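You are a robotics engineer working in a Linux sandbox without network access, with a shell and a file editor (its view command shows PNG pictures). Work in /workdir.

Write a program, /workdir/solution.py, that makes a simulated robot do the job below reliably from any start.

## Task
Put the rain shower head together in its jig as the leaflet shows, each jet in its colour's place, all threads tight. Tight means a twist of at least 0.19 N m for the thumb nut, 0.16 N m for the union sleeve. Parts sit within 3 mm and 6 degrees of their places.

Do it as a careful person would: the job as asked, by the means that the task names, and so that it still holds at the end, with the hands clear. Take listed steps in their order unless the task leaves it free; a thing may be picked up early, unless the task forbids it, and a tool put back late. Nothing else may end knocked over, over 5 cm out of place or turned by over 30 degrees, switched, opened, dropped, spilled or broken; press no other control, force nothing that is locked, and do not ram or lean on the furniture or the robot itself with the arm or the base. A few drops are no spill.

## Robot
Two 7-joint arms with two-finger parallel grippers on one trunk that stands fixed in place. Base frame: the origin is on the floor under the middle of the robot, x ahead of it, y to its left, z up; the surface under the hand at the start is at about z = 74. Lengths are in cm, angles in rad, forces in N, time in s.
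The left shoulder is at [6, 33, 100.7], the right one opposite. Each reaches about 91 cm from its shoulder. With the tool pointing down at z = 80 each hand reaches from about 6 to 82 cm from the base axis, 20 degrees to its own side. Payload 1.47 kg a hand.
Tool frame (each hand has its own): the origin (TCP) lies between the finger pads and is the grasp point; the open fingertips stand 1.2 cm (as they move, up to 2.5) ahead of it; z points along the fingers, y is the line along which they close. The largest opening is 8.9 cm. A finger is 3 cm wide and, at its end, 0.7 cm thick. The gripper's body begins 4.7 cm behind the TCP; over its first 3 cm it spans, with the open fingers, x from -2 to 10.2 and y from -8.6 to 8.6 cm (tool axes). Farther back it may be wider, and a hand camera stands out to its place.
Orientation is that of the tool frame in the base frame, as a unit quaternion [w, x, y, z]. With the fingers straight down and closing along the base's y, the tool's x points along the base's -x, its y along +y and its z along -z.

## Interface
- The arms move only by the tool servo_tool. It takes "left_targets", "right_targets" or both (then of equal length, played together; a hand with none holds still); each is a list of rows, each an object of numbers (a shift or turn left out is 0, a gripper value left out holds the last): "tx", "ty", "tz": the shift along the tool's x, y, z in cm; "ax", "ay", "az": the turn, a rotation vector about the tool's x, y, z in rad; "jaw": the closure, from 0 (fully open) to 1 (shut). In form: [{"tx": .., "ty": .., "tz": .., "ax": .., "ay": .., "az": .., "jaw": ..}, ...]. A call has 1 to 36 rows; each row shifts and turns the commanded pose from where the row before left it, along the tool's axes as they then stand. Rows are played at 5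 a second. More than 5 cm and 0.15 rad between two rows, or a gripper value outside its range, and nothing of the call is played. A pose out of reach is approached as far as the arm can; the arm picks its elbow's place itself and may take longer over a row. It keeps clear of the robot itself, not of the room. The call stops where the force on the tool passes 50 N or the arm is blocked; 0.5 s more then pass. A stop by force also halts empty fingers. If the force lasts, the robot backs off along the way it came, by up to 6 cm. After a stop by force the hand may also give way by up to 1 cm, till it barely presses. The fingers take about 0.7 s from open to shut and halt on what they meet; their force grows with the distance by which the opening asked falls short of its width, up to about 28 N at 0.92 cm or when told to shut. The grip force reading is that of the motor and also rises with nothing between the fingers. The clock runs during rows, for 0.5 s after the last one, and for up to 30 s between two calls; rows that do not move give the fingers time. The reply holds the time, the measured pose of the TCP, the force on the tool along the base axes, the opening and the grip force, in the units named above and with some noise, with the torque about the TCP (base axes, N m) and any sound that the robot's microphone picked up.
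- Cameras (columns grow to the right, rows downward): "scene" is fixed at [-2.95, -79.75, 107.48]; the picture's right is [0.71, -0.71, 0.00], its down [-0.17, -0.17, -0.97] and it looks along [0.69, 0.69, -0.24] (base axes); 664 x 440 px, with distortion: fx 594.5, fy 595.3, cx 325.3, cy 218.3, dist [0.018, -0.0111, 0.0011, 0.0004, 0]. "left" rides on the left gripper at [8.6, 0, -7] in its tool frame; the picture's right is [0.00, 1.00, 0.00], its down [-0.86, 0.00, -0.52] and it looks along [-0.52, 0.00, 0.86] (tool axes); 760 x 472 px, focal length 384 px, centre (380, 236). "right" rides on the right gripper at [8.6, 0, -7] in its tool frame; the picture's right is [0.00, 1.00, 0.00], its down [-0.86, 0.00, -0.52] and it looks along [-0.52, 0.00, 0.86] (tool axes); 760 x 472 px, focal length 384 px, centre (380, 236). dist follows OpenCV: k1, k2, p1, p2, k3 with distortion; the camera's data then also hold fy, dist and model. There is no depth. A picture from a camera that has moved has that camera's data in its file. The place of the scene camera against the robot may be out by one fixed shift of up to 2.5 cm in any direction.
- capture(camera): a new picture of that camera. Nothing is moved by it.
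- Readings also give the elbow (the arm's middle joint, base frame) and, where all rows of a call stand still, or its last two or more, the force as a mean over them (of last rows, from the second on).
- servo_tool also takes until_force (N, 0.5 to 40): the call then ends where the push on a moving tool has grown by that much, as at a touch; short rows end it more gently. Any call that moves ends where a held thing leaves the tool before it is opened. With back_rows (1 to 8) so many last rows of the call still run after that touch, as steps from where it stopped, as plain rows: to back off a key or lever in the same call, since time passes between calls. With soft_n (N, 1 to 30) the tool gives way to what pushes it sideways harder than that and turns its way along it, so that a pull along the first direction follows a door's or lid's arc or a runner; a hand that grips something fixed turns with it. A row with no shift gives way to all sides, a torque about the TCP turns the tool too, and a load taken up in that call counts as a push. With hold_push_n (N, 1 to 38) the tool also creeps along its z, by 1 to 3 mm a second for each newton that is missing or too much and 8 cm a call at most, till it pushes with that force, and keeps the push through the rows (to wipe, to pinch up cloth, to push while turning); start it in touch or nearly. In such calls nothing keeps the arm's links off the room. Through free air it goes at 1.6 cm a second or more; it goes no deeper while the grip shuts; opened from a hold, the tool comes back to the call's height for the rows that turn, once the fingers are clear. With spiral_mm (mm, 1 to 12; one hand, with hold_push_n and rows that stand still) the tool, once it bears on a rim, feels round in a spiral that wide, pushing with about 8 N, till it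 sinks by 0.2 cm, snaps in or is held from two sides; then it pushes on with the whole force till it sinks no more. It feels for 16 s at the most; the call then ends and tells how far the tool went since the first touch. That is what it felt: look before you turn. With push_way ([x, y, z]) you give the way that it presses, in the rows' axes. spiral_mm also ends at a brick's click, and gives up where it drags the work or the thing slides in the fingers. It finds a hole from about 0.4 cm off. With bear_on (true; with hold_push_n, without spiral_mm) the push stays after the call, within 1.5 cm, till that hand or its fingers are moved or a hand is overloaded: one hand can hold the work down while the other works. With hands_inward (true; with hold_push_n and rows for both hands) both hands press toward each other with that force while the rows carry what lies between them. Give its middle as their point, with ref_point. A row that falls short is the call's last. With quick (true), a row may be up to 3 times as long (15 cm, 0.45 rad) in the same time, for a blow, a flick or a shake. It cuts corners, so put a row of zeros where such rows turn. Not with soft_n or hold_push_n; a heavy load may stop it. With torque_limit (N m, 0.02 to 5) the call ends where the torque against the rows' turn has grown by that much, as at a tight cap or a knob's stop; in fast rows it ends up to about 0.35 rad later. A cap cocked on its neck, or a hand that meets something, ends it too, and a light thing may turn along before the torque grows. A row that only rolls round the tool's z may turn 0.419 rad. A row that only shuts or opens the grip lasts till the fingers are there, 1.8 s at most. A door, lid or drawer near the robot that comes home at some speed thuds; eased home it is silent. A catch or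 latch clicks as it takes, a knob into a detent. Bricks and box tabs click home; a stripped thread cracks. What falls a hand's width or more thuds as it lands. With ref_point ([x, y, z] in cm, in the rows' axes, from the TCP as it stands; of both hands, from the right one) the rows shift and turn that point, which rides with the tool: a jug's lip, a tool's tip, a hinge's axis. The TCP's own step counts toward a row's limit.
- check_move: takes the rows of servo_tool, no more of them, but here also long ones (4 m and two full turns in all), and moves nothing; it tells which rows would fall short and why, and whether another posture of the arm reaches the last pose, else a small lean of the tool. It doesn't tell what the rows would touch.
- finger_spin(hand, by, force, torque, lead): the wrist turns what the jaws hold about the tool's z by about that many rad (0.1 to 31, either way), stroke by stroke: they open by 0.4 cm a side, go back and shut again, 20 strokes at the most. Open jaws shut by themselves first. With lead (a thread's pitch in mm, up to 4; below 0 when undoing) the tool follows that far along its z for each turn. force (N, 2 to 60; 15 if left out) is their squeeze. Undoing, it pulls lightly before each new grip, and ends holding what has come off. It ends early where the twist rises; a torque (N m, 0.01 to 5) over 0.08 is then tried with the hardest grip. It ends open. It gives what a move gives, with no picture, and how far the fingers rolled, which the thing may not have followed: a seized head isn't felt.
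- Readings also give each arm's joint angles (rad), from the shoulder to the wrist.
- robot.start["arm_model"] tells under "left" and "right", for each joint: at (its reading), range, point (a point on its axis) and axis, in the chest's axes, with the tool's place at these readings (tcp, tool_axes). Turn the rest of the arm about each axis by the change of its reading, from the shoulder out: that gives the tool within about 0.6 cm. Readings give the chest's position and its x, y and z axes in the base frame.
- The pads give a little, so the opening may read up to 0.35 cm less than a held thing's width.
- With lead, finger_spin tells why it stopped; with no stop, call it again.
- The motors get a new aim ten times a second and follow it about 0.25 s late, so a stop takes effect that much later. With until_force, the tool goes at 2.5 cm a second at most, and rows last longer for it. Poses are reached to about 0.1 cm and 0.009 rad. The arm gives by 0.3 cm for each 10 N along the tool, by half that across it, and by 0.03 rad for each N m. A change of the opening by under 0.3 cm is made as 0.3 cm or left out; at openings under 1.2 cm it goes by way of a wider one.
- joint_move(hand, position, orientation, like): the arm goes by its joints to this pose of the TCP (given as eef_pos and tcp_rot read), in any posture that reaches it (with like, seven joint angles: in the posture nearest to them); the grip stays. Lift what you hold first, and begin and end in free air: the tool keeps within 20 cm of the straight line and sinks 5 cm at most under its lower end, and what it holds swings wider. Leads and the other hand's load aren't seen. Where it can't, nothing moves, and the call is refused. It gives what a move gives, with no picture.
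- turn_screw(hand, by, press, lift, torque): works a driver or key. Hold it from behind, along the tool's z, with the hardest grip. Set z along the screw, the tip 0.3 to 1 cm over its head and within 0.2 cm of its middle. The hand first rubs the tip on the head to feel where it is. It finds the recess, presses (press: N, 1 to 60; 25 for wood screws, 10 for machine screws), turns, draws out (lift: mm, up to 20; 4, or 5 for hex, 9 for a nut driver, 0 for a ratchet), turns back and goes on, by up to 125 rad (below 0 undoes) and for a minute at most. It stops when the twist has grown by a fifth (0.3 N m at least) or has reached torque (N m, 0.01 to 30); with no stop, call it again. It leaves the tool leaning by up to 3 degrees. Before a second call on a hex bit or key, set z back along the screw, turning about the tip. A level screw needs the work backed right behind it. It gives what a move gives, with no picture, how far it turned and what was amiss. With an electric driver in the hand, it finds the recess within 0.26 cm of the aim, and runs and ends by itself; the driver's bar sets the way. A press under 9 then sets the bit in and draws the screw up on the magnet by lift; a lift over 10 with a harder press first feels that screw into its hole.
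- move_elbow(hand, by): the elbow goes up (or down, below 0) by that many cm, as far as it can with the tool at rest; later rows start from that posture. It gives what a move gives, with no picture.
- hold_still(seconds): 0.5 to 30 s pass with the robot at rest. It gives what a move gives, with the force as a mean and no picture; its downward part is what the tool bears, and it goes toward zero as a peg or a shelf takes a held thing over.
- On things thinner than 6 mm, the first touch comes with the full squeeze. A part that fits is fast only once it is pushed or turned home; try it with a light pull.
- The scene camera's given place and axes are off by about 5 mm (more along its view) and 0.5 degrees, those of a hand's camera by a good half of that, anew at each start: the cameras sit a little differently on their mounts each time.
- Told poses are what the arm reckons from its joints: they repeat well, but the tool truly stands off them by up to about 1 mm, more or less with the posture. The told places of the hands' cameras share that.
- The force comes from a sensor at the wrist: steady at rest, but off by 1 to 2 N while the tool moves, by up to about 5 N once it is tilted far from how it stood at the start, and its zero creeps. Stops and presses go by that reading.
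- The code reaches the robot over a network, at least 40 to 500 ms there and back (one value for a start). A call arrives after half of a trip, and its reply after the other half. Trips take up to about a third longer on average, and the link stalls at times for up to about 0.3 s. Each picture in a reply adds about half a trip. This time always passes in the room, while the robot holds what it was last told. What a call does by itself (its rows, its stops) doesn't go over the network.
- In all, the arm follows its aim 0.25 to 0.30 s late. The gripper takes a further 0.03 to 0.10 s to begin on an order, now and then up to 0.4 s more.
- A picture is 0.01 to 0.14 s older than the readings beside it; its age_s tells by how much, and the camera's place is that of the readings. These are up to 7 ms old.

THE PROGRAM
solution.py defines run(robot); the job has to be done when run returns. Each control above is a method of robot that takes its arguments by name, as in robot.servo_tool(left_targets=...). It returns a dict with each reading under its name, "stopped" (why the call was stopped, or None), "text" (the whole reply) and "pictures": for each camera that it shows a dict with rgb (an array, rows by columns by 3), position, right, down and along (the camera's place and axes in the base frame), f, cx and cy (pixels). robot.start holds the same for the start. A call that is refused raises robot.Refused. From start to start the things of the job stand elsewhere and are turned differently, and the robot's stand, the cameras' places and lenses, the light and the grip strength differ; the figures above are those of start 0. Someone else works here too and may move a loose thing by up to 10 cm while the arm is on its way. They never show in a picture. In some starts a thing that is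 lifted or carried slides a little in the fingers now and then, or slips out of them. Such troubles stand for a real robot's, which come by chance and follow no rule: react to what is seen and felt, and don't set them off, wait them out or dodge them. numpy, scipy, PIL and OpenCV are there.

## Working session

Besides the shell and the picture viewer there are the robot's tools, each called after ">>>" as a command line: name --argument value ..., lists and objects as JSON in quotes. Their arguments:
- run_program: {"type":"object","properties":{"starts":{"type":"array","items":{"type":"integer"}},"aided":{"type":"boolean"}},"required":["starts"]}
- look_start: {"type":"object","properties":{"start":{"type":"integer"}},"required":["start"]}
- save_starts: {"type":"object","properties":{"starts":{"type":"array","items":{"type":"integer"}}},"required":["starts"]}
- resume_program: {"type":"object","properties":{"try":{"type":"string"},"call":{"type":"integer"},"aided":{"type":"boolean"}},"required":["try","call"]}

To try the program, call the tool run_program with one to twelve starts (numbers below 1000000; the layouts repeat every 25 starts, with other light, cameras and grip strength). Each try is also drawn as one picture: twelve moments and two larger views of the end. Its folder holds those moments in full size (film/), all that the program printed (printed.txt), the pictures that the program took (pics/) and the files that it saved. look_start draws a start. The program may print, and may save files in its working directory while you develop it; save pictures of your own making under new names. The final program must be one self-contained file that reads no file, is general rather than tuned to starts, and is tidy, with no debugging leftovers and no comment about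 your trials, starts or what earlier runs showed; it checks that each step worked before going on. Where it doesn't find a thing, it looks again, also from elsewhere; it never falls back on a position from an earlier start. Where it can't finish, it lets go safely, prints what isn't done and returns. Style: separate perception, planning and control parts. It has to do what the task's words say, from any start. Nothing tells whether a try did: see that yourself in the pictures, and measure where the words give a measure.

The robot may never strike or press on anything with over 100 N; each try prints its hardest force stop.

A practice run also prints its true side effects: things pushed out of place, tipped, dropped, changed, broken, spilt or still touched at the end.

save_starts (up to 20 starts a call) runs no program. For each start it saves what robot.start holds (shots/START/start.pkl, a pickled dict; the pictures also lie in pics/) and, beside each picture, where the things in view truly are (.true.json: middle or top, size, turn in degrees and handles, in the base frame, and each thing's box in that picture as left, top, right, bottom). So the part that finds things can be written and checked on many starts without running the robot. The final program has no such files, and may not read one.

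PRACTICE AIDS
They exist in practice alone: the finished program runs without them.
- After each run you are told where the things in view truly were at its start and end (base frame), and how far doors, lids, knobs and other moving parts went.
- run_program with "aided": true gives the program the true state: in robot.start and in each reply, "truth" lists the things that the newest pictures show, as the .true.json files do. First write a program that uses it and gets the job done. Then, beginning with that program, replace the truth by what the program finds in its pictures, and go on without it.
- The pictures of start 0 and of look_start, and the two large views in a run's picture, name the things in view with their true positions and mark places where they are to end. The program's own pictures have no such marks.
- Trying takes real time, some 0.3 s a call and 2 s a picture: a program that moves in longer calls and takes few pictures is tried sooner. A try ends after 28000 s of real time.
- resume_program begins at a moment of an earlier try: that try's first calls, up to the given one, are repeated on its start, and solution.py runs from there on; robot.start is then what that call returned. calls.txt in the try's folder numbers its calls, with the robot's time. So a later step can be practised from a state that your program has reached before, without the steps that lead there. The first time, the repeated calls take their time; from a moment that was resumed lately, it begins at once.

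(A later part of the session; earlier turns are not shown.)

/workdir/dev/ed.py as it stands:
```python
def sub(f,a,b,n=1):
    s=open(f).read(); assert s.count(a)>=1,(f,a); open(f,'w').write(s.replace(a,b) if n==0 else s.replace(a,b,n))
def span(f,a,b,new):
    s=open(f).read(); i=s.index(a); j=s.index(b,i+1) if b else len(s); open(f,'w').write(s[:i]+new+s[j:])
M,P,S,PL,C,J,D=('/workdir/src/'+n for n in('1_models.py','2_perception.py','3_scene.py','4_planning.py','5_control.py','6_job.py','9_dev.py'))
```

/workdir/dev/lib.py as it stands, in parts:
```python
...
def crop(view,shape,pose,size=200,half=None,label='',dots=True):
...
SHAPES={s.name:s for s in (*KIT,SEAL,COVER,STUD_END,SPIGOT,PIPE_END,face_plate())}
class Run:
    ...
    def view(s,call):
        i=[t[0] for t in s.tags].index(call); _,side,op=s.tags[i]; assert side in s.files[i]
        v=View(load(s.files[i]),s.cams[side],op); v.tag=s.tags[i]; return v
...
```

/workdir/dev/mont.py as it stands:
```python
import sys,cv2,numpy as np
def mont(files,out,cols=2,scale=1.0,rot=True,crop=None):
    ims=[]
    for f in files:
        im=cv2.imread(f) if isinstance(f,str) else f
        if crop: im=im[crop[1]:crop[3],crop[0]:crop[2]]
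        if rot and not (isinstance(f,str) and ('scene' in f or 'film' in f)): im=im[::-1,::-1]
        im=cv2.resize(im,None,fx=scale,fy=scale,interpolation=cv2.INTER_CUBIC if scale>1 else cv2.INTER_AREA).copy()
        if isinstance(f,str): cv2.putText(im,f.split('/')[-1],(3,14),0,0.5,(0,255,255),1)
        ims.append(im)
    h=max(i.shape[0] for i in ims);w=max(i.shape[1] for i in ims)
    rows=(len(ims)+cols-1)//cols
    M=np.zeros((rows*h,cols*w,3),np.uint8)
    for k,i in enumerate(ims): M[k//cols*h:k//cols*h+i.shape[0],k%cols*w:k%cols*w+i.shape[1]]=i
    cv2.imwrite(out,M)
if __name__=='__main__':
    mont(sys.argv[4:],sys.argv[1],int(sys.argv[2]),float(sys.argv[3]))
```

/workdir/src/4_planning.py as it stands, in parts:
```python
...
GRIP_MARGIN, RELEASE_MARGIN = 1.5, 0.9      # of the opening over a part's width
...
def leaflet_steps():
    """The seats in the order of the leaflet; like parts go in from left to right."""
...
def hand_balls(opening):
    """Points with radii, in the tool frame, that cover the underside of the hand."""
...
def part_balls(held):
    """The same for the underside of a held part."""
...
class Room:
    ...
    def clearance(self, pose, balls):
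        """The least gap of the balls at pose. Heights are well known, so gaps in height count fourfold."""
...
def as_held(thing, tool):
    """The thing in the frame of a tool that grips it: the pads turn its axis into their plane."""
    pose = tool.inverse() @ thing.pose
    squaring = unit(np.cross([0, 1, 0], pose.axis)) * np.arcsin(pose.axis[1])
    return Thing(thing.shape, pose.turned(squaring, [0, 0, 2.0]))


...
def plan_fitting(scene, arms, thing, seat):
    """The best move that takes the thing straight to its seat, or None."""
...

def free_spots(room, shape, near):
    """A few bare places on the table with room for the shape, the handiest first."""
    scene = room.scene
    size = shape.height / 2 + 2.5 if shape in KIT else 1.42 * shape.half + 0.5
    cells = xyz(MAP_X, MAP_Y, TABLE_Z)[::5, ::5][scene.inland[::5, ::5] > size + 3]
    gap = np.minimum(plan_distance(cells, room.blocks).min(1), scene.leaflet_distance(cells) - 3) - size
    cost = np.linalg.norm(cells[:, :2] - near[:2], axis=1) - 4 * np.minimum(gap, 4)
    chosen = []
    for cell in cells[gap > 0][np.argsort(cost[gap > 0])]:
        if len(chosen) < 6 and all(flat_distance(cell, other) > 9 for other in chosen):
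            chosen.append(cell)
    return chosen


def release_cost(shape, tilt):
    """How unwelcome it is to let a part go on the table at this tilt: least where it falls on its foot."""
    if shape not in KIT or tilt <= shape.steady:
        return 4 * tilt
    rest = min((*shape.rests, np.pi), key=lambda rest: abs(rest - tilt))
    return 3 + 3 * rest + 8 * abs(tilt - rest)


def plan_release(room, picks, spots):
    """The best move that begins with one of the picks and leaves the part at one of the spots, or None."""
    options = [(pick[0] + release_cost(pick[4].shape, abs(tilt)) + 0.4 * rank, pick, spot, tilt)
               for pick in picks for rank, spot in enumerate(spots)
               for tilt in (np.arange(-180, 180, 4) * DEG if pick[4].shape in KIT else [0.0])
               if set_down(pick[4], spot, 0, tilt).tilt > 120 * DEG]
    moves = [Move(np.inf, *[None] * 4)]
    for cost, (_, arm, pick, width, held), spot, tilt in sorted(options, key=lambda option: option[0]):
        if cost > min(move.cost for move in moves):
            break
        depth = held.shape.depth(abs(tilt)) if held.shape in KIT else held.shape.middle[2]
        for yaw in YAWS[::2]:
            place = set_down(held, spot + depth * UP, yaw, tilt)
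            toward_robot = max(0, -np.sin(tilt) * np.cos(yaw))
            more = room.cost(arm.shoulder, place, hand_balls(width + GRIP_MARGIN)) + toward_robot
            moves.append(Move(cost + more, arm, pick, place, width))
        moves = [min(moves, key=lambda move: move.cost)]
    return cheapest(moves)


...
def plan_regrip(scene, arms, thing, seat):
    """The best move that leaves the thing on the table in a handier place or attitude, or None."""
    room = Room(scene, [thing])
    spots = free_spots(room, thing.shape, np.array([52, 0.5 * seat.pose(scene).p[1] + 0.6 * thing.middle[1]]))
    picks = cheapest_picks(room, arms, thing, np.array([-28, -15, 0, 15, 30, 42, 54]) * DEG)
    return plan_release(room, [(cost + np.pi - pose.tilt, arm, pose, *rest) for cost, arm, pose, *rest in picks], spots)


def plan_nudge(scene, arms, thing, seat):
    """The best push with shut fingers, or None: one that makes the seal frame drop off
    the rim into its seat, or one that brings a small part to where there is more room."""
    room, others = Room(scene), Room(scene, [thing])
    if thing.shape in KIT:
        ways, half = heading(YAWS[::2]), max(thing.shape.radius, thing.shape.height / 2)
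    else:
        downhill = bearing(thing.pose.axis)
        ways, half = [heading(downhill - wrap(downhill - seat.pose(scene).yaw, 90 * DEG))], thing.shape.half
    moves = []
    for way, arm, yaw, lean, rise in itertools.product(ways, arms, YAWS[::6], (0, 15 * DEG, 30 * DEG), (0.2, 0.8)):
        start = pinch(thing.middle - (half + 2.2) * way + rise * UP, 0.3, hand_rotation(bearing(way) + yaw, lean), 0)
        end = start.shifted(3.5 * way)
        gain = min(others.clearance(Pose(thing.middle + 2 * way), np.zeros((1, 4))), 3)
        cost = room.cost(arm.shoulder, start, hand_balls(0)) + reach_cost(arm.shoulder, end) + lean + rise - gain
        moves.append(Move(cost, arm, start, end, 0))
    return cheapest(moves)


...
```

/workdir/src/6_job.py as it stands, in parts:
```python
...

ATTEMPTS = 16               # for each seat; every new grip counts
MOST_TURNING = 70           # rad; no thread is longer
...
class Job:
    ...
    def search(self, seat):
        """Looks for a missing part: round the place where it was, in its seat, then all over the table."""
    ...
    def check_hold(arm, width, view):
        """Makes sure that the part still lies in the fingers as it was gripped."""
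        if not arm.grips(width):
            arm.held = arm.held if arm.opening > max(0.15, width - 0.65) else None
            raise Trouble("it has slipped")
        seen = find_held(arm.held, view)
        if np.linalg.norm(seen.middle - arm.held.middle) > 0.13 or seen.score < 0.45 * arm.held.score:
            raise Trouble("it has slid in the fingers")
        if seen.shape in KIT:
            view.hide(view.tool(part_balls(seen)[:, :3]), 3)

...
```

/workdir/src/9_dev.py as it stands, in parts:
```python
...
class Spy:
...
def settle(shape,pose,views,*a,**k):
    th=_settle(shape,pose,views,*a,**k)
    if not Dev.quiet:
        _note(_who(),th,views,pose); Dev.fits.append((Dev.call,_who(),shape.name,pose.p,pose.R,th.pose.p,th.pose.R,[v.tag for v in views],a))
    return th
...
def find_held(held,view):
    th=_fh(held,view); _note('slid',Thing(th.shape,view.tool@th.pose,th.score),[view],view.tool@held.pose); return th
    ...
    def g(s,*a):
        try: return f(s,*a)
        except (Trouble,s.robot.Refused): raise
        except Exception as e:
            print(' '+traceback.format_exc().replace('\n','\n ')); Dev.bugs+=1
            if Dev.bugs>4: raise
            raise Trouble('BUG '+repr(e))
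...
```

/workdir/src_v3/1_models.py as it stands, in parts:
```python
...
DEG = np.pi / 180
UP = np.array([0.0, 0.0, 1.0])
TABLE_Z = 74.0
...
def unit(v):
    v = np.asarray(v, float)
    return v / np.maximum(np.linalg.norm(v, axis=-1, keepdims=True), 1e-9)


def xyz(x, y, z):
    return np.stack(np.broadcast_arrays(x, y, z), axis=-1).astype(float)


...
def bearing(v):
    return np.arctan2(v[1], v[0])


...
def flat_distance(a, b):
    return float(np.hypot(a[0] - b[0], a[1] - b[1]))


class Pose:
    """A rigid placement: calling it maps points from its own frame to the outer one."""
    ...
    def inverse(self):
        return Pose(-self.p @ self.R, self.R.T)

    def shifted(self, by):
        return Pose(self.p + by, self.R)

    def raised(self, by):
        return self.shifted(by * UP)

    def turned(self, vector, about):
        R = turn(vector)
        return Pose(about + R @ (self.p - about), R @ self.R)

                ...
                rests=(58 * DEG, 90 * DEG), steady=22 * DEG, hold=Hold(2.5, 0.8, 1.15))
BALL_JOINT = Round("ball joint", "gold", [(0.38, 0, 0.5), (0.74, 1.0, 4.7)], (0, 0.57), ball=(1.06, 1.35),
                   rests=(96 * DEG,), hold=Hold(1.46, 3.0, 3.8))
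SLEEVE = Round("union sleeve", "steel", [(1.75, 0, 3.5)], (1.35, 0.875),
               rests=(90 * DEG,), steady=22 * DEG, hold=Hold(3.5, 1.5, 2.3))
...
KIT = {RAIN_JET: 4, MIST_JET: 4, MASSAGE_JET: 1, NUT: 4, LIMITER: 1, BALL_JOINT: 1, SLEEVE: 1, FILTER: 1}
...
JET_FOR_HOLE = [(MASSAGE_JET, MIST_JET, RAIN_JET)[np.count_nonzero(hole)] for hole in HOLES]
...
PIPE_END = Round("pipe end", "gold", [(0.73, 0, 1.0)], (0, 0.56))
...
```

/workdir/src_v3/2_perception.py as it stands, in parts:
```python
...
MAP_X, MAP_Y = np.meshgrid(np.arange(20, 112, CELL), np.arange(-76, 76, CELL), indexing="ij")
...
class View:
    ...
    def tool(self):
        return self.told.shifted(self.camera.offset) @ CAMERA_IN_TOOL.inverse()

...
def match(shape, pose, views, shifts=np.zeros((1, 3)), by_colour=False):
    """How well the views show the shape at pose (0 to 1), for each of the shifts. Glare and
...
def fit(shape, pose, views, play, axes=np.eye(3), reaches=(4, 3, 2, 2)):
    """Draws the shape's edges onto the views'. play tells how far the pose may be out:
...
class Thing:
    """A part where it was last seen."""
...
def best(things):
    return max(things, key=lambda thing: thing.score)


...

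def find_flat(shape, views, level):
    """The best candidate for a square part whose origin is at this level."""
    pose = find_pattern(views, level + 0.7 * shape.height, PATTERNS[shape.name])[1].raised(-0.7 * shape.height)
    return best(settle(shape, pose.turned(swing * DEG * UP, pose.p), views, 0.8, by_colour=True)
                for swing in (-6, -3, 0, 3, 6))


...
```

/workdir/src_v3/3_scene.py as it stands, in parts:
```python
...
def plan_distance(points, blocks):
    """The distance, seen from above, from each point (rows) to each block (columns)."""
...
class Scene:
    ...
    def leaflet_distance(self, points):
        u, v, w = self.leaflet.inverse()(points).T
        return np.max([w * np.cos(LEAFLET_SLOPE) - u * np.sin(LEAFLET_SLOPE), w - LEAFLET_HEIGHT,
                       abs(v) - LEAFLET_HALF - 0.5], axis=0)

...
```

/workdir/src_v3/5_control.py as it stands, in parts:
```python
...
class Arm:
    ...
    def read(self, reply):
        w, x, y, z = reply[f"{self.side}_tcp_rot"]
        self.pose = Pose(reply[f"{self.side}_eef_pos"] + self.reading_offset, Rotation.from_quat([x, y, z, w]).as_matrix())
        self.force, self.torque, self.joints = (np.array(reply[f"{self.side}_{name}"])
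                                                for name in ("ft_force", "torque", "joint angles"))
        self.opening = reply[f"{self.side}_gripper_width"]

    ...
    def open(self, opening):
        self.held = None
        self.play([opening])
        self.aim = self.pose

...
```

```bash
cd /workdir && grep -l "PLAN fitting" runs/02*/log.txt; cat > /tmp/h1.py <<'E'
exec(open('/workdir/dev/lib.py').read())
import re
ims=[]
for n in sorted(os.listdir('/workdir/runs')):
    if n[:3] not in('020','021','023'): continue
    L=open(f'/workdir/runs/{n}/log.txt').read().split('\n')
    for i,l in enumerate(L):
        if not l.startswith('PLAN fitting'): continue
        sl=[x for x in L[i:i+16] if ' slid ' in x and 'SEE' in x]
        if not sl: continue
        r=Run(n); c=int(re.search(r'#(\d+)',sl[0]).group(1))
        f=[f for f in r.D['fits'] if f[0]<c and 'pick' in f[1]][-1]; sh=SHAPES[f[2]]
        v0=r.view(f[0]); held=v0.tool.inverse()@Pose(f[5],f[6]); v=r.view(c); p=v.tool@held
        T=min((t for t in r.truth[c] if t['name']==sh.name),key=lambda t:np.linalg.norm(t['centre']-p(sh.middle)))
        loc=[x for x in L[i:i+18] if 'locate' in x]; bias=loc[0].split('TRUE-est')[1][:20] if loc and 'TRUE' in loc[0] else ''
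        print(n,c,sh.name,'lean',round(180-v.tool.tilt/DEG),'true tilt',T['tilt'],'err',T['centre']-p(sh.middle),'bias',bias,round(match(sh,p,[v])[0],2))
        for play in([0.1,0.02,0.1,0,0.1,0],[0.3,0.05,0.3,0.02,0.15,0.02]):
            q=fit(sh,p,[v],play,v.tool.R,reaches=(8,5,3,2,2)); print('    ',round(q.tilt/DEG,1),T['centre']-q(sh.middle),round(match(sh,q,[v])[0],2),'foot moved',q.p-p.p)
        ims+=[crop(v,sh,p,260,2.2),crop(v,sh,q,260,2.2)]
cv2.imwrite('/tmp/c.png',np.vstack([np.hstack(ims[0::2]),np.hstack(ims[1::2])]))
E
python3 /tmp/h1.py
```

```text
runs/020_start103/log.txt
runs/020_start109/log.txt
runs/020_start110/log.txt
runs/020_start111/log.txt
runs/020_start112/log.txt
runs/020_start113/log.txt
runs/020_start114/log.txt
runs/020_start115/log.txt
runs/021_start110/log.txt
runs/021_start113/log.txt
runs/021_start117/log.txt
runs/021_start118/log.txt
runs/021_start119/log.txt
runs/021_start120/log.txt
runs/021_start121/log.txt
runs/021_start123/log.txt
runs/023_start101/log.txt
runs/023_start103/log.txt
runs/023_start105/log.txt
runs/023_start107/log.txt
runs/023_start116/log.txt
runs/023_start120/log.txt
runs/023_start122/log.txt
runs/023_start124/log.txt
runs/023_start141/log.txt
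runs/023_start147/log.txt
020_start103 325 ball joint lean 69 true tilt 1 err [-0.08  0.23  0.25] bias  [-0.05 0.18 -0.12]  0.62
     0.0 [-0.13  0.26  0.22] 0.58 foot moved [ 0.04 -0.02  0.03]
     0.0 [-0.11  0.24  0.14] 0.6 foot moved [ 0.03 -0.01  0.11]
020_start103 503 inlet filter lean 62 true tilt 1 err [-0.12  0.25 -0.06] bias  0.89
     0.8 [-0.13  0.23 -0.06] 0.87 foot moved [0.03 0.05 0.  ]
     1.2 [-0.14  0.22 -0.04] 0.88 foot moved [ 0.04  0.06 -0.02]
020_start109 401 ball joint lean 76 true tilt 1 err [-0.08 -0.05 -0.08] bias  [-0.12 -0.02 -0.12] 0.61
     1.7 [-0.06 -0.03 -0.06] 0.6 foot moved [ 0.05  0.02 -0.02]
     2.6 [-0.08 -0.03  0.1 ] 0.67 foot moved [-0.11 -0.07 -0.18]
020_start110 585 ball joint lean 69 true tilt 3 err [ 0.38  0.01 -0.4 ] bias  [0.17 -0.21 -0.12]  0.49
     1.7 [ 0.4   0.04 -0.38] 0.54 foot moved [-0.09 -0.09 -0.01]
     1.6 [ 0.42  0.02 -0.37] 0.55 foot moved [-0.09 -0.08 -0.03]
020_start110 638 ball joint lean 75 true tilt 1 err [ 0.25  0.11 -0.77] bias  [0.19 -0.32 -0.12]  0.38
     2.2 [ 0.25  0.1  -0.77] 0.41 foot moved [0.02 0.1  0.  ]
     2.2 [ 0.25  0.07 -0.72] 0.45 foot moved [ 0.03  0.12 -0.05]
020_start110 698 ball joint lean 66 true tilt 1 err [ 0.48  0.14 -0.69] bias  0.27
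     2.2 [ 0.47  0.13 -0.69] 0.39 foot moved [-0.05 -0.03  0.01]
     1.5 [ 0.47  0.09 -0.67] 0.41 foot moved [ 0.01  0.01 -0.02]
020_start110 729 ball joint lean 74 true tilt 12 err [ 0.27 -0.17  0.12] bias  0.28
     6.0 [ 0.32 -0.15  0.15] 0.56 foot moved [ 0.17  0.1  -0.02]
     3.2 [ 0.53 -0.03  0.27] 0.55 foot moved [-0.35 -0.21 -0.15]
020_start110 760 ball joint lean 70 true tilt 10 err [ 0.42 -0.24 -0.34] bias  0.06
     5.8 [ 0.45 -0.24 -0.32] 0.43 foot moved [ 0.18  0.11 -0.01]
     7.5 [ 0.42 -0.27 -0.32] 0.4 foot moved [ 0.26  0.16 -0.  ]
020_start114 537 inlet filter lean 45 true tilt 3 err [-0.11 -0.11 -0.07] bias  0.95
     2.4 [-0.1  -0.1  -0.08] 0.93 foot moved [-0.02 -0.04  0.01]
     3.2 [-0.09 -0.1  -0.07] 0.93 foot moved [-0.03 -0.06  0.  ]
021_start118 731 inlet filter lean 41 true tilt 1 err [-0.59  0.22  0.06] bias  0.85
     1.2 [-0.6   0.23  0.03] 0.89 foot moved [0.01 0.   0.02]
     1.2 [-0.6   0.24 -0.13] 0.9 foot moved [ 0.01 -0.01  0.19]
021_start123 620 ball joint lean 75 true tilt 1 err [-0.15  0.24 -0.21] bias  [0.00 0.11 -0.12] t 0.42
     1.9 [-0.11  0.28 -0.17] 0.46 foot moved [-0.    0.   -0.03]
     1.2 [-0.08  0.26 -0.18] 0.51 foot moved [-0.05 -0.04 -0.02]
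023_start103 718 ball joint lean 67 true tilt 5 err [-0.03  0.3   0.17] bias  [-0.06 0.16 -0.12]  0.6
     0.0 [-0.03  0.3   0.18] 0.61 foot moved [-0.01 -0.   -0.01]
     0.0 [-0.01  0.31  0.13] 0.62 foot moved [-0.01 -0.01  0.05]
023_start103 969 ball joint lean 77 true tilt 3 err [-0.17  0.14  0.27] bias  [-0.10 0.01 -0.12]  0.73
     2.3 [-0.18  0.09  0.31] 0.77 foot moved [ 0.04  0.15 -0.04]
     2.7 [-0.18  0.06  0.3 ] 0.81 foot moved [ 0.05  0.19 -0.03]
```

```bash
cd /workdir && python3 -c "
import cv2,numpy as np
im=cv2.imread('/tmp/c.png'); c=lambda i:im[:260,260*i:260*i+260]
cv2.imwrite('/tmp/c2.png',np.vstack([np.hstack([c(i) for i in(0,2,3,4)]),np.hstack([c(i) for i in(6,10,11,12)])]))"; python3 dev/ev.py 020_start110 | cut -c 400-1500
```

```text
.18, -0.46]t0) #417 lim NOHOLD (k12 z5.2 t3 .62 BAD[0.29, -0.11, -0.42]t0) #449 lim slid (k13 z4.8 t0 .83) #494 ball DROP (k15 z5.5 t93 .55 BAD[0.2, -0.22, -0.47]t96) fit l [-124 -28>-15 65] #529 ball SLIP left (k17 z7.8 t96 .54) rg l [-56 0>-30 0] (k18 z5.5 t97 .51 BAD[0.29, -0.18, -0.53]t95) fit r [-30 -28>45 69] #607 ball it doesn't go in (k19 z5.5 t95 .58 BAD[0.27, -0.07, -0.55]t96) fit r [33 -20>75 75] #667 ball it doesn't go in (k20 z5.6 t94 .51 BAD[0.32, -0.15, -0.6]t96) fit r [0 -28>30 66] #698 ball slid (k21 z5.4 t102 .54 BAD[0.22, -0.21, -0.42]t95) fit r [34 -28>30 74] #729 ball slid (k22 z5.5 t98 .54 BAD[0.22, -0.18, -0.48]t95) fit r [60 -28>30 70] #760 ball slid (k24 z5.0 t96 .48) fit r [89 -28>45 68] #803 ball NOHOLD (k26 z4.9 t96 .52) fit r [88 -20>30 76] #831 ball the lim has left its seat (k28 none) (k29 z9.2 t1 .85) #865 Stopped gave up on the ball. Not done ball, slv, flt.
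```

View /tmp/c2.png

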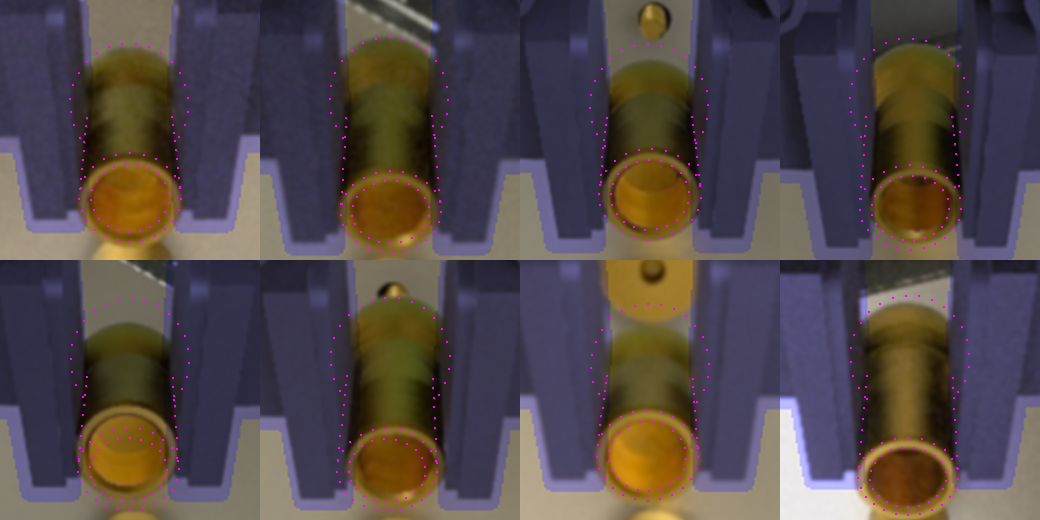

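```bash
cd /workdir && python3 - <<'E'
s=open('/tmp/h1.py').read()
a=s.index("        for play in("); b=s.index("        ims+=")
s=s[:a]+'''        for rep in range(2):
            q=fit(sh,q if rep else p,[v],[0.2,0.02,0.2,0,0,0],v.tool.R,(8,5,3,2)); A=np.arange(-15,15.1,0.5)
            P=[q.turned(a*DEG*v.tool.R[:,1],q(sh.height*UP)) for a in A]; sc=[match(sh,x,[v])[0] for x in P]; k=np.argmax(sc); q=P[k]
            print('    ',A[k],round(q.tilt/DEG,1),T['centre']-q(sh.middle),round(sc[k],2),'foot moved',q.p-p.p,end='')
        print()
'''+s[b:]
s=s.replace("        v0=r.view","        if sh is not BALL_JOINT: continue\n        v0=r.view")
open('/tmp/h2.py','w').write(s)
E
python3 /tmp/h2.py
```

```text
020_start103 325 ball joint lean 69 true tilt 1 err [-0.08  0.23  0.25] bias  [-0.05 0.18 -0.12]  0.62
     2.5 3.4 [-0.2   0.3   0.14] 0.59 foot moved [ 0.21 -0.12  0.11]     12.0 15.4 [-0.5   0.47  0.07] 0.54 foot moved [ 0.92 -0.53  0.27]
020_start109 401 ball joint lean 76 true tilt 1 err [-0.08 -0.05 -0.08] bias  [-0.12 -0.02 -0.12] 0.61
     2.0 1.8 [-0.06 -0.04 -0.07] 0.62 foot moved [ 0.05  0.03 -0.01]     0.0 1.8 [-0.06 -0.03 -0.07] 0.61 foot moved [ 0.05  0.02 -0.01]
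020_start110 585 ball joint lean 69 true tilt 3 err [ 0.38  0.01 -0.4 ] bias  [0.17 -0.21 -0.12]  0.49
     15.0 15.3 [-0.04 -0.4  -0.49] 0.59 foot moved [0.84 0.84 0.18]     0.5 15.8 [-0.04 -0.41 -0.43] 0.56 foot moved [0.86 0.86 0.12]
020_start110 638 ball joint lean 75 true tilt 1 err [ 0.25  0.11 -0.77] bias  [0.19 -0.32 -0.12]  0.38
     3.0 3.1 [ 0.23  0.04 -0.71] 0.45 foot moved [ 0.05  0.19 -0.05]     0.0 3.1 [ 0.23  0.03 -0.69] 0.46 foot moved [ 0.05  0.2  -0.07]
020_start110 698 ball joint lean 66 true tilt 1 err [ 0.48  0.14 -0.69] bias  0.27
     2.0 1.3 [ 0.33  0.04 -0.77] 0.48 foot moved [0.22 0.13 0.08]     2.5 3.9 [ 0.26 -0.   -0.8 ] 0.48 foot moved [0.38 0.23 0.12]
020_start110 729 ball joint lean 74 true tilt 12 err [ 0.27 -0.17  0.12] bias  0.28
     13.5 13.4 [ 0.04 -0.3   0.14] 0.72 foot moved [0.71 0.4  0.04]     9.0 22.4 [-0.23 -0.46  0.03] 0.73 foot moved [1.29 0.73 0.27]
020_start110 760 ball joint lean 70 true tilt 10 err [ 0.42 -0.24 -0.34] bias  0.06
     10.0 10.2 [ 0.25 -0.35 -0.23] 0.5 foot moved [ 0.52  0.31 -0.07]     3.5 13.7 [ 0.22 -0.37 -0.15] 0.58 foot moved [ 0.68  0.4  -0.12]
021_start123 620 ball joint lean 75 true tilt 1 err [-0.15  0.24 -0.21] bias  [0.00 0.11 -0.12] t 0.42
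     1.0 1.6 [-0.14  0.25 -0.13] 0.56 foot moved [ 0.02  0.02 -0.08]     1.5 2.9 [-0.16  0.22 -0.11] 0.52 foot moved [ 0.09  0.09 -0.1 ]
023_start103 718 ball joint lean 67 true tilt 5 err [-0.03  0.3   0.17] bias  [-0.06 0.16 -0.12]  0.6
     15.0 14.2 [-0.47 -0.14  0.12] 0.85 foot moved [0.86 0.88 0.12]     -0.5 13.7 [-0.48 -0.16  0.14] 0.83 foot moved [0.86 0.89 0.1 ]
023_start103 969 ball joint lean 77 true tilt 3 err [-0.17  0.14  0.27] bias  [-0.10 0.01 -0.12]  0.73
     1.0 1.9 [-0.14  0.25  0.35] 0.85 foot moved [-0.04 -0.15 -0.08]     0.5 2.3 [-0.11  0.33  0.43] 0.85 foot moved [-0.07 -0.25 -0.17]
```

```bash
cd /workdir && grep -c "def wrench" src/6_job.py && sed -i 's/\[(0.38, 0, 0.5), (0.74, 1.0, 4.7)\]/[(0.38, 0, 0.5), (0.74, 2.12, 4.7)]/' src/1_models.py && python3 /tmp/h2.py | cut -c1-150
```

```text
1
020_start103 325 ball joint lean 69 true tilt 1 err [-0.08  0.23  0.25] bias  [-0.05 0.18 -0.12]  0.64
     -0.5 0.0 [-0.1   0.23  0.17] 0.61 foot moved [-0.    0.    0.08]     0.5 0.5 [-0.12  0.25  0.14] 0.59 foot moved [ 0.04 -0.02  0.11]
020_start109 401 ball joint lean 76 true tilt 1 err [-0.08 -0.05 -0.08] bias  [-0.12 -0.02 -0.12] 0.57
     0.5 0.0 [-0.14 -0.07  0.06] 0.6 foot moved [ 0.07  0.03 -0.14]     1.5 1.8 [-0.2 -0.1  0.1] 0.6 foot moved [ 0.19  0.09 -0.18]
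020_start110 585 ball joint lean 69 true tilt 3 err [ 0.38  0.01 -0.4 ] bias  [0.17 -0.21 -0.12]  0.41
     4.5 4.7 [ 0.2  -0.17 -0.37] 0.64 foot moved [ 0.3   0.31 -0.01]     -12.0 7.1 [ 0.57  0.19 -0.33] 0.63 foot moved [-0.41 -0.39 -0.05]
020_start110 638 ball joint lean 75 true tilt 1 err [ 0.25  0.11 -0.77] bias  [0.19 -0.32 -0.12]  0.37
     -15.0 14.8 [ 0.42  0.73 -0.79] 0.46 foot moved [-0.33 -1.2   0.09]     0.0 14.8 [ 0.45  0.84 -0.92] 0.49 foot moved [-0.36 -1.32  0.23]
020_start110 698 ball joint lean 66 true tilt 1 err [ 0.48  0.14 -0.69] bias  0.26
     3.0 2.4 [ 0.29  0.03 -0.76] 0.48 foot moved [0.3  0.17 0.07]     0.5 2.9 [ 0.29  0.02 -0.78] 0.49 foot moved [0.32 0.19 0.1 ]
020_start110 729 ball joint lean 74 true tilt 12 err [ 0.27 -0.17  0.12] bias  0.27
     13.0 12.9 [ 0.08 -0.28  0.12] 0.72 foot moved [0.65 0.37 0.06]     0.0 12.9 [ 0.09 -0.28  0.12] 0.72 foot moved [0.64 0.36 0.06]
020_start110 760 ball joint lean 70 true tilt 10 err [ 0.42 -0.24 -0.34] bias  0.12
     9.0 9.2 [ 0.29 -0.32 -0.24] 0.47 foot moved [ 0.45  0.26 -0.07]     2.5 11.7 [ 0.29 -0.33 -0.13] 0.54 foot moved [ 0.54  0.32 -0.16]
021_start123 620 ball joint lean 75 true tilt 1 err [-0.15  0.24 -0.21] bias  [0.00 0.11 -0.12] t 0.43
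     1.0 1.6 [-0.13  0.25 -0.13] 0.52 foot moved [ 0.01  0.02 -0.07]     1.0 2.4 [-0.14  0.24 -0.13] 0.5 foot moved [ 0.05  0.06 -0.08]
023_start103 718 ball joint lean 67 true tilt 5 err [-0.03  0.3   0.17] bias  [-0.06 0.16 -0.12]  0.56
     6.5 5.6 [-0.22  0.1   0.18] 0.77 foot moved [0.38 0.39 0.01]     0.0 5.6 [-0.22  0.1   0.17] 0.78 foot moved [0.37 0.4  0.02]
023_start103 969 ball joint lean 77 true tilt 3 err [-0.17  0.14  0.27] bias  [-0.10 0.01 -0.12]  0.7
     1.5 2.3 [-0.14  0.26  0.34] 0.8 foot moved [-0.04 -0.18 -0.07]     0.0 2.3 [-0.12  0.3   0.39] 0.81 foot moved [-0.06 -0.22 -0.12]
```

```bash
cd /workdir && python3 - <<'E'
exec(open('/workdir/dev/ed.py').read())
sub(P,'''def find_flat(shape''','''def find_sagged(held, view):
    """The held part, in the tool frame, swung about its top to where the view shows it: a long part
    that is lifted by one end sags in the pads."""
    shape, tool = held.shape, view.tool
    pose = fit(shape, tool @ held.pose, [view], [0.2, 0.02, 0.2, 0, 0, 0], tool.R, (8, 5, 3, 2))
    poses = [pose.turned(sag * tool.R[:, 1], pose(shape.height * UP)) for sag in np.arange(-2, 14, 0.5) * DEG]
    return best(Thing(shape, tool.inverse() @ pose, float(match(shape, pose, [view])[0])) for pose in poses)


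def find_flat(shape''')
sub(J,'''        seen = find_held(arm.held, view)
''','''        if arm.held.shape is BALL_JOINT and arm.held.pose.tilt < 135 * DEG:
            arm.held.pose = find_sagged(arm.held, view).pose
        seen = find_held(arm.held, view)
''')
sub(J,'ATTEMPTS = 16 ','ATTEMPTS = 24 ')
sub(PL,'''        gain = min(others.clearance(Pose(thing.middle + 2 * way), np.zeros((1, 4))), 3)
''','''        gain = min(others.clearance(Pose(thing.middle + 2 * way), np.zeros((1, 4))), 3)
        if thing.shape in KIT:
            gain -= 2 * sum(others.clearance(start.shifted(step * way), hand_balls(0)) < 0.1 for step in (1, 2, 3))
''')
span(PL,'def free_spots(','def release_cost','''def free_spots(room, shape, near):
    """A few bare places on the table with room for the shape, turned one way or another, the handiest first."""
    scene = room.scene
    size = shape.height / 2 + 2.5 if shape in KIT else shape.half + 1.2
    cells = xyz(MAP_X, MAP_Y, TABLE_Z)[::3, ::3][scene.inland[::3, ::3] > size + (3 if shape in KIT else 1)]
    gap = np.minimum(plan_distance(cells, room.blocks).min(1), scene.leaflet_distance(cells) - 3) - size
    cost = np.linalg.norm(cells[:, :2] - near[:2], axis=1) - 4 * np.minimum(gap, 4)
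    cost += 3 * np.maximum(0, np.hypot(cells[:, 0], abs(cells[:, 1]) - 33) - 75)
    chosen = []
    for cell in cells[gap > 0][np.argsort(cost[gap > 0])]:
        if len(chosen) < 6 and all(flat_distance(cell, other) > 9 for other in chosen):
            chosen.append(cell)
    return chosen


''')
sub(PL,'''            more = room.cost(arm.shoulder, place, hand_balls(width + GRIP_MARGIN)) + toward_robot
''','''            more = room.cost(arm.shoulder, place, hand_balls(width + GRIP_MARGIN)) + toward_robot
            if held.shape not in KIT and room.clearance(place.raised(0.3), part_balls(held)) < 0.8:
                continue
''')
E
cat > /tmp/s1.py <<'E'
exec(open('/workdir/dev/lib.py').read())
seats=leaflet_steps()
for n in [n for n in sorted(os.listdir('/workdir/runs')) if n[:3] in('020','021','023')][int(sys.argv[1])::2]:
    r=Run(n)
    if not r.D['stocks']: continue
    sc,V=r.scene(0,True); o=[f"ball {[round(t.score,2) for t in sc.loose if t.shape is BALL_JOINT]}"]
    sc.loose=[t for t in sc.loose if t.shape not in JET_FOR_HOLE]
    for seat in seats[9:11]:
        th=[t for t in sc.loose if t.shape is seat.shape][0]; sc.loose.remove(th)
        res=[]
        for start in (th,Thing(th.shape,(seat.pose(sc)@Pose([1,1,2.5])))):
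            m=plan_regrip(sc,arms,start,seat)
            if not m: res.append('NONE'); continue
            new=Thing(th.shape,m.place@as_held(start,m.pick).pose); f=plan_fitting(sc,arms,new,seat)
            res.append(f'{new.pose.p[:2].round()} {"c%.1f"%f.cost if f else "NOFIT"}')
        o.append(f'{th.shape.name[:4]} {th.pose.p[:2].round()}> '+' '.join(res))
    print(n[-3:],' | '.join(o).replace('. ',' ').replace('.]',']'))
E
(python3 /tmp/s1.py 0 > /tmp/o0 2>&1 & python3 /tmp/s1.py 1 > /tmp/o1 2>&1; wait; cat /tmp/o0 /tmp/o1 | tr -s ' ')
```

```text
103 ball [] | seal [ 63 -27]> [ 63 -26] c0.7 [ 63 -26] c0.7 | back [64 25]> [48 24] c0.0 [48 24] c0.0
110 ball [0.82] | seal [ 73 -17]> [ 56 -10] c1.2 [58 30] c1.1 | back [89 42]> [56 32] c0.4 [60 30] c0.3
112 ball [0.78] | seal [ 62 -15]> [ 60 -16] c1.2 [51 27] c0.7 | back [76 41]> [52 28] c0.1 [52 28] c0.1
114 ball [0.71] | seal [ 83 -26]> [51 15] c0.9 [51 15] c0.9 | back [70 25]> [52 19] c0.5 [52 19] c0.4
110 ball [0.78] | seal [ 74 -17]> [ 56 -10] c1.2 [58 30] c1.1 | back [89 42]> [56 32] c0.4 [60 30] c0.3
118 ball [0.82] | seal [ 77 -20]> [ 73 -15] c1.4 [57 27] c1.1 | back [78 44]> [57 30] c0.5 [57 28] c0.5
120 ball [0.83] | seal [ 62 -23]> [ 56 -20] c0.8 [ 56 -20] c0.8 | back [59 30]> [52 25] c0.0 [46 24] c0.0
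101 ball [0.79] | seal [ 66 -29]> [ 63 -29] c0.7 [ 63 -29] c0.7 | back [67 20]> [55 15] c0.7 [56 15] c0.7
105 ball [0.82] | seal [ 68 -32]> [ 60 -29] c0.7 [51 13] c0.9 | back [81 24]> [52 14] c0.4 [52 14] c0.4
116 ball [0.8] | seal [ 72 -33]> [ 73 -32] c1.0 [56 9] c1.1 | back [76 17]> [56 13] c0.7 [56 13] c0.7
122 ball [0.81] | seal [ 68 -26]> [ 67 -24] c0.8 [51 20] c0.7 | back [70 25]> [51 24] c0.3 [51 24] c0.3
141 ball [0.76] | seal [ 72 -33]> [ 73 -30] c1.0 [56 9] c1.1 | back [76 17]> [56 13] c0.7 [56 13] c0.7
109 ball [0.75] | seal [ 68 -32]> [ 58 -60] c0.7 [46 18] c0.8 | back [65 28]> [50 20] c0.1 [48 19] c0.1
111 ball [0.82] | seal [ 63 -31]> [ 61 -28] c0.7 [51 18] c0.9 | back [78 35]> [52 19] c0.4 [52 19] c0.4
113 ball [0.82] | seal [ 74 -19]> [ 67 -18] c1.4 [56 27] c1.1 | back [79 50]> [56 34] c0.4 [56 28] c0.4
115 ball [0.82] | seal [ 68 -26]> [ 51 -15] c0.9 [51 22] c0.7 | back [73 35]> [51 24] c0.4 [51 24] c0.3
113 ball [0.85] | seal [ 74 -19]> [ 66 -18] c1.4 [56 28] c1.1 | back [79 51]> [56 34] c0.3 [56 28] c0.3
117 ball [0.65] | seal [ 75 -29]> [ 73 -27] c1.1 [56 18] c1.2 | back [76 23]> [56 19] c0.8 [56 19] c0.7
119 ball [0.85] | seal [ 64 -18]> [ 57 -18] c1.1 [ 57 -18] c1.1 | back [64 32]> [52 28] c0.1 [52 28] c0.1
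121 ball [0.88] | seal [ 65 -36]> [ 61 -33] c0.7 [ 61 -33] c0.7 | back [63 18]> [49 14] c0.4 [48 14] c0.4
123 ball [0.79] | seal [ 53 -24]> [ 50 -21] c0.8 [70 32] c0.8 | back [49 35]> [44 25] c0.0 [44 25] c0.0
103 ball [] | seal [ 63 -27]> [ 63 -26] c0.7 [ 63 -26] c0.7 | back [64 25]> [52 25] c0.0 [48 24] c0.0
107 ball [0.81] | seal [ 63 -18]> [ 61 -17] c1.0 [ 63 -16] c0.8 | back [65 40]> [55 31] c0.0 [55 31] c0.0
120 ball [0.86] | seal [ 62 -23]> [ 56 -20] c0.8 [ 56 -20] c0.8 | back [59 30]> [52 25] c0.0 [46 24] c0.0
124 ball [0.79] | seal [ 75 -20]> [ 66 -20] c1.6 [ 66 -20] c1.4 | back [72 32]> [56 28] c0.4 [56 28] c0.4
147 ball [0.78] | seal [ 68 -27]> [ 66 -24] c0.8 [51 20] c0.7 | back [70 25]> [52 24] c0.3 [52 24] c0.3
```

```bash
cd /workdir && n=$(grep -n "doesn't go in" runs/023_start105/log.txt | cut -d: -f1); sed -n "$((n-42)),$((n-12))p" runs/023_start105/log.txt | sed 's/ J \[.*\]//; s/insert\///; s/union sleeve/slv/; s/tilt 0.0 yaw [-0-9.]* //' | cut -c1-135
```

```text
  #657 1344.8  r n5  [66.58 -7.91 88.83] [15 10] F [0.2 0.2 0.1] Tz -0.02 w 2.35 0.0   
  #658 1345.7  r n1  [66.57 -7.90 88.79] [15 10] F [-0.1  0.4  0.1] Tz -0.03 w 2.35 0.0   
 SEE #659 confirm ball joint [66.77 -7.83 79.67] score 0.82 d [0.07 0.03 0.00] TRUE-est [0.13 -0.17 -0.02] tilt 0 yaw 165.0
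ball joint: fitted
 PLAN fitting r [-15   0] [15  0] c0.3
  #660 1349.1 pick/travel r n12  [53.07 -42.37 82.77] [-15   0] F [-0.2  0.2  0.2] Tz -0.01 w 4.97 0.0   
  #661 1350.0 pick r n1  [53.09 -42.35 82.77] [-15   0] F [-0.4  0.2  0. ] Tz -0.01 w 4.97 0.0   
 SEE #662 pick slv [53.10 -42.38 74.01] score 0.77 d [-0.00 -0.02 -0.00] 
  #663 1352.9 pick r n10 {'until_force': 5} [53.00 -42.34 78.56] [-15   0] F [-0.4  0.5  0.2] Tz -0.02 w 4.97 0.1   
  #664 1354.3 pick r n4 {'until_force': 5} [53.06 -42.33 77.93] [-15   0] F [-0.1  0.2  0.2] Tz -0.01 w 4.97 0.0   
  #665 1355.8 pick r n2  [53.03 -42.33 77.92] [-15   0] F [-0.2  0.2  0.2] Tz -0.01 w 3.4 28.1   
 SEE #666 pick slv [52.99 -42.39 74.01] score 0.63 d [-0.11 0.00 0.00] 
  #667 1360.5 travel r n19  [65.11 -8.22 90.80] [15  0] F [-0.2  0.2  0. ] Tz -0.02 w 3.4 28.2   
  #668 1361.3 insert r n1  [65.11 -8.25 90.80] [15  0] F [ 0.  -0.2 -0.4] Tz -0.02 w 3.4 27.1   
 SEE #669 slid slv [65.09 -8.31 86.88] score 0.75 d [0.03 0.01 0.00] 
 SEE #669 locate pipe end [66.83 -7.85 83.37] score 0.70 d [0.26 0.09 0.00] 
  #670 1363.5 insert r n6  [66.84 -7.78 89.03] [15  1] F [-0.3  0.4 -0.5] Tz -0.02 w 3.4 27.7   
  #671 1364.3 insert r n1  [66.86 -7.79 88.62] [15  1] F [ 0.   0.5 -0.1] Tz -0.02 w 3.4 28.1   
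  #672 1371.0 insert r n36 {'until_force': 3} [66.89 -7.83 84.99] [15  1] F [-0.3  0.2  0.6] Tz -0.01 w 3.4 27.7 STOP the force on the 
  #673 1372.6 insert r n5 {'hold_push_n': 4, 'soft_n': 1} [66.92 -7.81 84.98] [15  0] F [-0.6  0.2  3. ] Tz -0.02 w 3.4 27.8   
  #674 1374.7 travel r n7  [65.14 -8.36 90.59] [15  0] F [-0.3  0.1 -0.4] Tz -0.03 w 3.4 28.2   
  #675 1375.5 insert r n1  [65.15 -8.35 90.57] [15  0] F [-0.3  0.2 -0.3] Tz -0.03 w 3.4 27.4   
 SEE #676 slid slv [65.15 -8.35 86.65] score 0.76 d [0.03 0.01 0.00] 
 SEE #676 locate pipe end [66.81 -7.84 83.37] score 0.63 d [0.25 0.10 0.00] 
  #677 1377.7 insert r n6  [66.81 -7.81 88.89] [15  0] F [-0.4  0.  -0.2] Tz -0.02 w 3.4 27.8   
  #678 1378.5 insert r n1  [66.79 -7.78 88.50] [15  0] F [-0.5  0.5 -0.4] Tz -0.01 w 3.4 28.1   
  #679 1379.4 insert r n1  [66.79 -7.77 88.63] [15  0] F [-0.4  0.4 -0.7] Tz -0.02 w 3.4 27.9   
  #680 1386.0 insert r n36 {'until_force': 3} [66.89 -7.78 84.99] [15  1] F [-0.4  0.1  0.8] Tz -0.02 w 3.4 28.2 STOP the force on the 
  #681 1387.6 insert r n5 {'hold_push_n': 4, 'soft_n': 1} [66.91 -7.78 84.99] [15  1] F [-1.2 -0.3  3.5] Tz -0.02 w 3.4 28.4   
  #682 1404.6 insert r n5 {'hold_push_n': 8, 'spiral_mm': 3} [66.95 -7.56 84.94] [16  1] F [-1.3 -1.5  8.6] Tz -0.02 w 3.35 27.6   
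  #683 1406.8 travel r n7  [65.00 -8.14 90.16] [14  0] F [-0.4  0.4 -0.1] Tz -0.01 w 3.35 27.7   
```

```bash
cd /workdir; n=$(grep -n "doesn't go in" runs/023_start105/log.txt | cut -d: -f1); sed -n "$((n-11)),$((n+60))p" runs/023_start105/log.txt | grep -E "insert|SEE|slv|sleeve" | grep -v " n1 " | sed 's/ J \[.*\]//; s/insert\///; s/union sleeve/slv/; s/tilt 0.0 yaw [-0-9.]* //' | cut -c1-130; for d in runs/023*; do grep -E "insert . n36" -A2 $d/log.txt | tail -3 | sed 's/.*} \[\([^]]*\)\].*F \[\([^]]*\)\].*/\1/' | awk '{printf "%s ",$3}'; grep "pipe end" $d/log.txt | head -1 | sed 's/.*score//' | cut -c1-28; done
```

```text
 SEE #685 slid slv [64.97 -8.15 86.23] score 0.76 d [0.03 0.01 -0.00] 
 SEE #685 locate pipe end [66.83 -7.79 83.37] score 0.72 d [0.27 0.16 0.00] 
  #686 1409.6 insert r n5  [66.81 -7.69 88.78] [15  0] F [-0.5  0.5  0.1] Tz -0.02 w 3.35 28.3   
  #691 1419.9 insert r n36 {'until_force': 3} [66.95 -7.72 84.92] [15  1] F [-0.1  0.5  0.6] Tz -0.02 w 3.35 28.3 STOP the force o
  #692 1421.5 insert r n5 {'hold_push_n': 4, 'soft_n': 1} [66.98 -7.71 84.92] [15  1] F [-1.  -0.2  4.4] Tz -0.01 w 3.35 28.3   
  #693 1438.4 insert r n5 {'hold_push_n': 8, 'spiral_mm': 3} [66.92 -7.61 84.88] [14  1] F [ 0.2 -1.9  7.6] Tz -0.01 w 3.35 27.7  
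slv: it doesn't go in
 SEE #706 identify slv [51.94 -24.01 74.01] tilt 0.4 yaw 0.5 score 0.62  
ID k1 slv z75.8 t0 s0.62 
 SEE #714 inspect/confirm ball joint [66.62 -7.98 79.67] score 0.79 d [-0.15 -0.15 0.00] TRUE-est [0.28 -0.02 -0.02] tilt 0 yaw 17
 SEE #718 pick slv [51.96 -24.01 74.01] tilt 0.4 yaw -0.1 score 0.79 d [0.03 0.00 -0.00] 
 SEE #722 pick slv [51.96 -24.02 74.01] tilt 0.4 yaw -0.1 score 0.66 d [-0.00 -0.03 0.00] 
  #723 1504.0 travel r n14  [65.17 -8.21 90.77] [15  0] F [-0.4 -0.1  0. ] Tz -0.03 w 3.48 27.6   
 SEE #725 slid slv [65.20 -8.25 86.81] tilt 0.6 yaw -0.0 score 0.78 d [0.03 0.01 -0.00] 
 SEE #725 locate pipe end [66.80 -7.79 83.37] score 0.62 d [0.24 0.15 0.00] 
  #726 1507.0 insert r n6  [66.91 -7.68 88.96] [15  0] F [-0.4  0.2 -0.2] Tz -0.02 w 3.48 27.7   
  #729 1516.2 insert r n36 {'until_force': 3} [66.81 -7.76 84.09] [15  0] F [-1.  -0.2 -0.1] Tz -0.03 w 3.48 27.7 STOP the force o
  #730 1517.9 insert r n5 {'hold_push_n': 4, 'soft_n': 1} [66.75 -7.80 83.83] [15  0] F [-0.6  0.1 -0.3] Tz -0.02 w 3.48 28.1   
  #731 1520.0 travel r n7  [65.32 -8.27 90.81] [15  0] F [-0.4 -0.1 -0.7] Tz -0.03 w 3.48 28.2   
 SEE #733 slid slv [65.30 -8.34 86.84] tilt 0.8 yaw -0.0 score 0.79 d [0.03 0.01 -0.00] 
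 SEE #733 locate pipe end [66.82 -7.80 83.37] score 0.61 d [0.26 0.14 0.00] 
  #734 1522.9 insert r n6  [66.84 -7.77 89.10] [15  0] F [-0.3  0.1  0. ] Tz -0.02 w 3.48 27.5   
  #736 1531.7 insert r n36 {'until_force': 3} [66.86 -7.73 84.15] [15  0] F [-0.2  0.1  0.5] Tz -0.04 w 3.48 28.0 STOP the force o
  #737 1533.3 insert r n5 {'hold_push_n': 4, 'soft_n': 1} [66.87 -7.72 84.14] [15  0] F [-1.4 -0.2  3.4] Tz -0.04 w 3.48 27.7   
  #738 1539.2 insert r n5 {'hold_push_n': 8, 'spiral_mm': 3} [66.48 -7.85 82.83] [15  1] F [-0.3  0.8  0.8] Tz -0.02 w 3.48 28.0 S
  #739 1540.8 insert r n5 {'hold_push_n': 4, 'soft_n': 1.5} [66.48 -7.85 82.83] [15  1] F [-2.  -0.3  3.6] Tz -0.03 w 3.48 27.6   
 SEE #743 confirm slv [66.56 -7.83 78.97] score 0.68 d [-0.26 -0.03 0.00] 
 SEE #749 tighten slv [66.46 -7.92 78.70] score 0.36 d [-0.10 -0.09 0.18] 
 SEE #749 tighten slv [66.59 -7.83 78.95] score 0.60 d [0.03 0.00 -0.02] 
83.63 83.32 83.31  0.64 d [0.14 0.19 0.00] 
84.15 84.14 82.83  0.70 d [0.26 0.09 0.00] 
83.76 83.44 83.13  0.73 d [0.22 0.06 0.00] 
83.92 83.49 83.19  0.72 d [0.30 0.05 0.00] 
84.09 84.10 82.79  0.58 d [0.17 0.18 0.00] 
83.62 83.37 83.06  0.63 d [0.11 0.12 0.00] 
84.15 83.29 83.29  0.72 d [-0.00 0.13 -0.00] 
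84.08 83.26 83.26  0.68 d [0.27 -0.04 -0.00] 
83.80 83.46 83.11  0.67 d [0.14 0.15 0.00] 
```

```bash
cd /workdir && cat > /tmp/p1.py <<'E'
exec(open('/workdir/dev/lib.py').read())
for n in [n for n in sorted(os.listdir('/workdir/runs')) if n[:3] in('023',)]:
    r=Run(n); F=[f for f in r.D['fits'] if f[2]=='pipe end']
    if not F: continue
    o=[]
    for f in (F[0],F[-1]):
        v=r.view(f[0]); u=unit((v.pose.p-f[5])*[1,1,0]); d=f[5]-f[3]; o.append(f'{v.tag[1][0]} y{bearing(u)/DEG:.0f} {d@u:.2f} {np.cross(u,d)[2]:.2f}')
    # all views of the seated ball joint by that arm, free height
    f=F[0]; side=r.view(f[0]).tag[1]
    cs=[g[0] for g in r.D['fits'] if g[2]=='ball joint' and 'confirm' in g[1] and g[0]<f[0]][-1:]
    b=[g for g in r.D['fits'] if g[0] in cs][0]
    T=[g for g in r.D['fits'] if g[2]=='union sleeve' and 'tighten' in g[1]][-1]; V=[r.view(t[0]) for t in T[7]]
    q=settle(PIPE_END,Pose(f[3]),V,0.4,[1,1,1,0,0,0])
    sp=[g for g in r.D['fits'] if g[2]=='spigot'][-1]; li=[g for g in r.D['fits'] if g[2]=='flow limiter' and 'locate' in g[1]][-1]
    print(n[-3:],' | '.join(o),'| ball',(b[5]-f[3])[:2],'spig',(sp[5]-f[3])[:2],'lim',(li[5]-f[3])[:2],'pipe',(f[5]-f[3])[:2],'2view',V[0].tag[1][0],q.pose.p-f[3],round(q.score,2))
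E
python3 /tmp/p1.py | tr -s ' '
```

```text
103 r y31 0.21 0.09 | r y31 0.20 0.15 | ball [-0.02 0.13] spig [0.09 0.11] lim [0.05 0.21] pipe [0.14 0.19] 2view l [ 0.08 0.19 -0.09] 0.73
105 r y15 0.27 0.02 | r y15 0.09 0.00 | ball [0.2 0.12] spig [0.02 0.01] lim [0.13 0.09] pipe [0.26 0.09] 2view r [ 0.07 0.09 -0. ] 0.65
107 r y29 0.22 -0.06 | r y30 0.25 -0.07 | ball [0.27 0.02] spig [0.16 0.09] lim [0.22 0.04] pipe [0.22 0.06] 2view l [ 0.26 0.06 -0.04] 0.68
116 r y-166 -0.30 0.02 | r y18 0.28 0.01 | ball [0.35 0.02] spig [0.17 0.09] lim [0.26 0.06] pipe [0.3 0.05] 2view r [ 0.26 0.08 -0.09] 0.75
120 r y29 0.24 0.08 | r y29 0.02 0.13 | ball [0.12 0.14] spig [0.01 0.2 ] lim [0.06 0.26] pipe [0.17 0.18] 2view l [-0.05 0.06 -0.14] 0.72
122 r y29 0.15 0.05 | r y29 0.14 0.09 | ball [0.09 0.11] spig [-0.03 0.04] lim [0.05 0.08] pipe [0.11 0.12] 2view l [ 0.03 0.13 -0.11] 0.72
124 r y-39 -0.09 0.10 | r y-138 -0.22 -0.07 | ball [0.09 0.15] spig [0.08 0.11] lim [0.11 0.08] pipe [-0. 0.13] 2view l [ 0.06 0.13 -0.18] 0.74
141 r y-165 -0.25 0.11 | r y13 0.27 -0.03 | ball [0.28 0.06] spig [0.16 0.05] lim [0.25 0.07] pipe [ 0.27 -0.04] 2view r [ 0.29 0.01 -0.2 ] 0.73
147 r y32 0.20 0.05 | r y34 0.19 0.01 | ball [0.14 0.15] spig [0.08 0.08] lim [0.08 0.14] pipe [0.14 0.15] 2view l [ 0.12 0.19 -0.13] 0.77
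```

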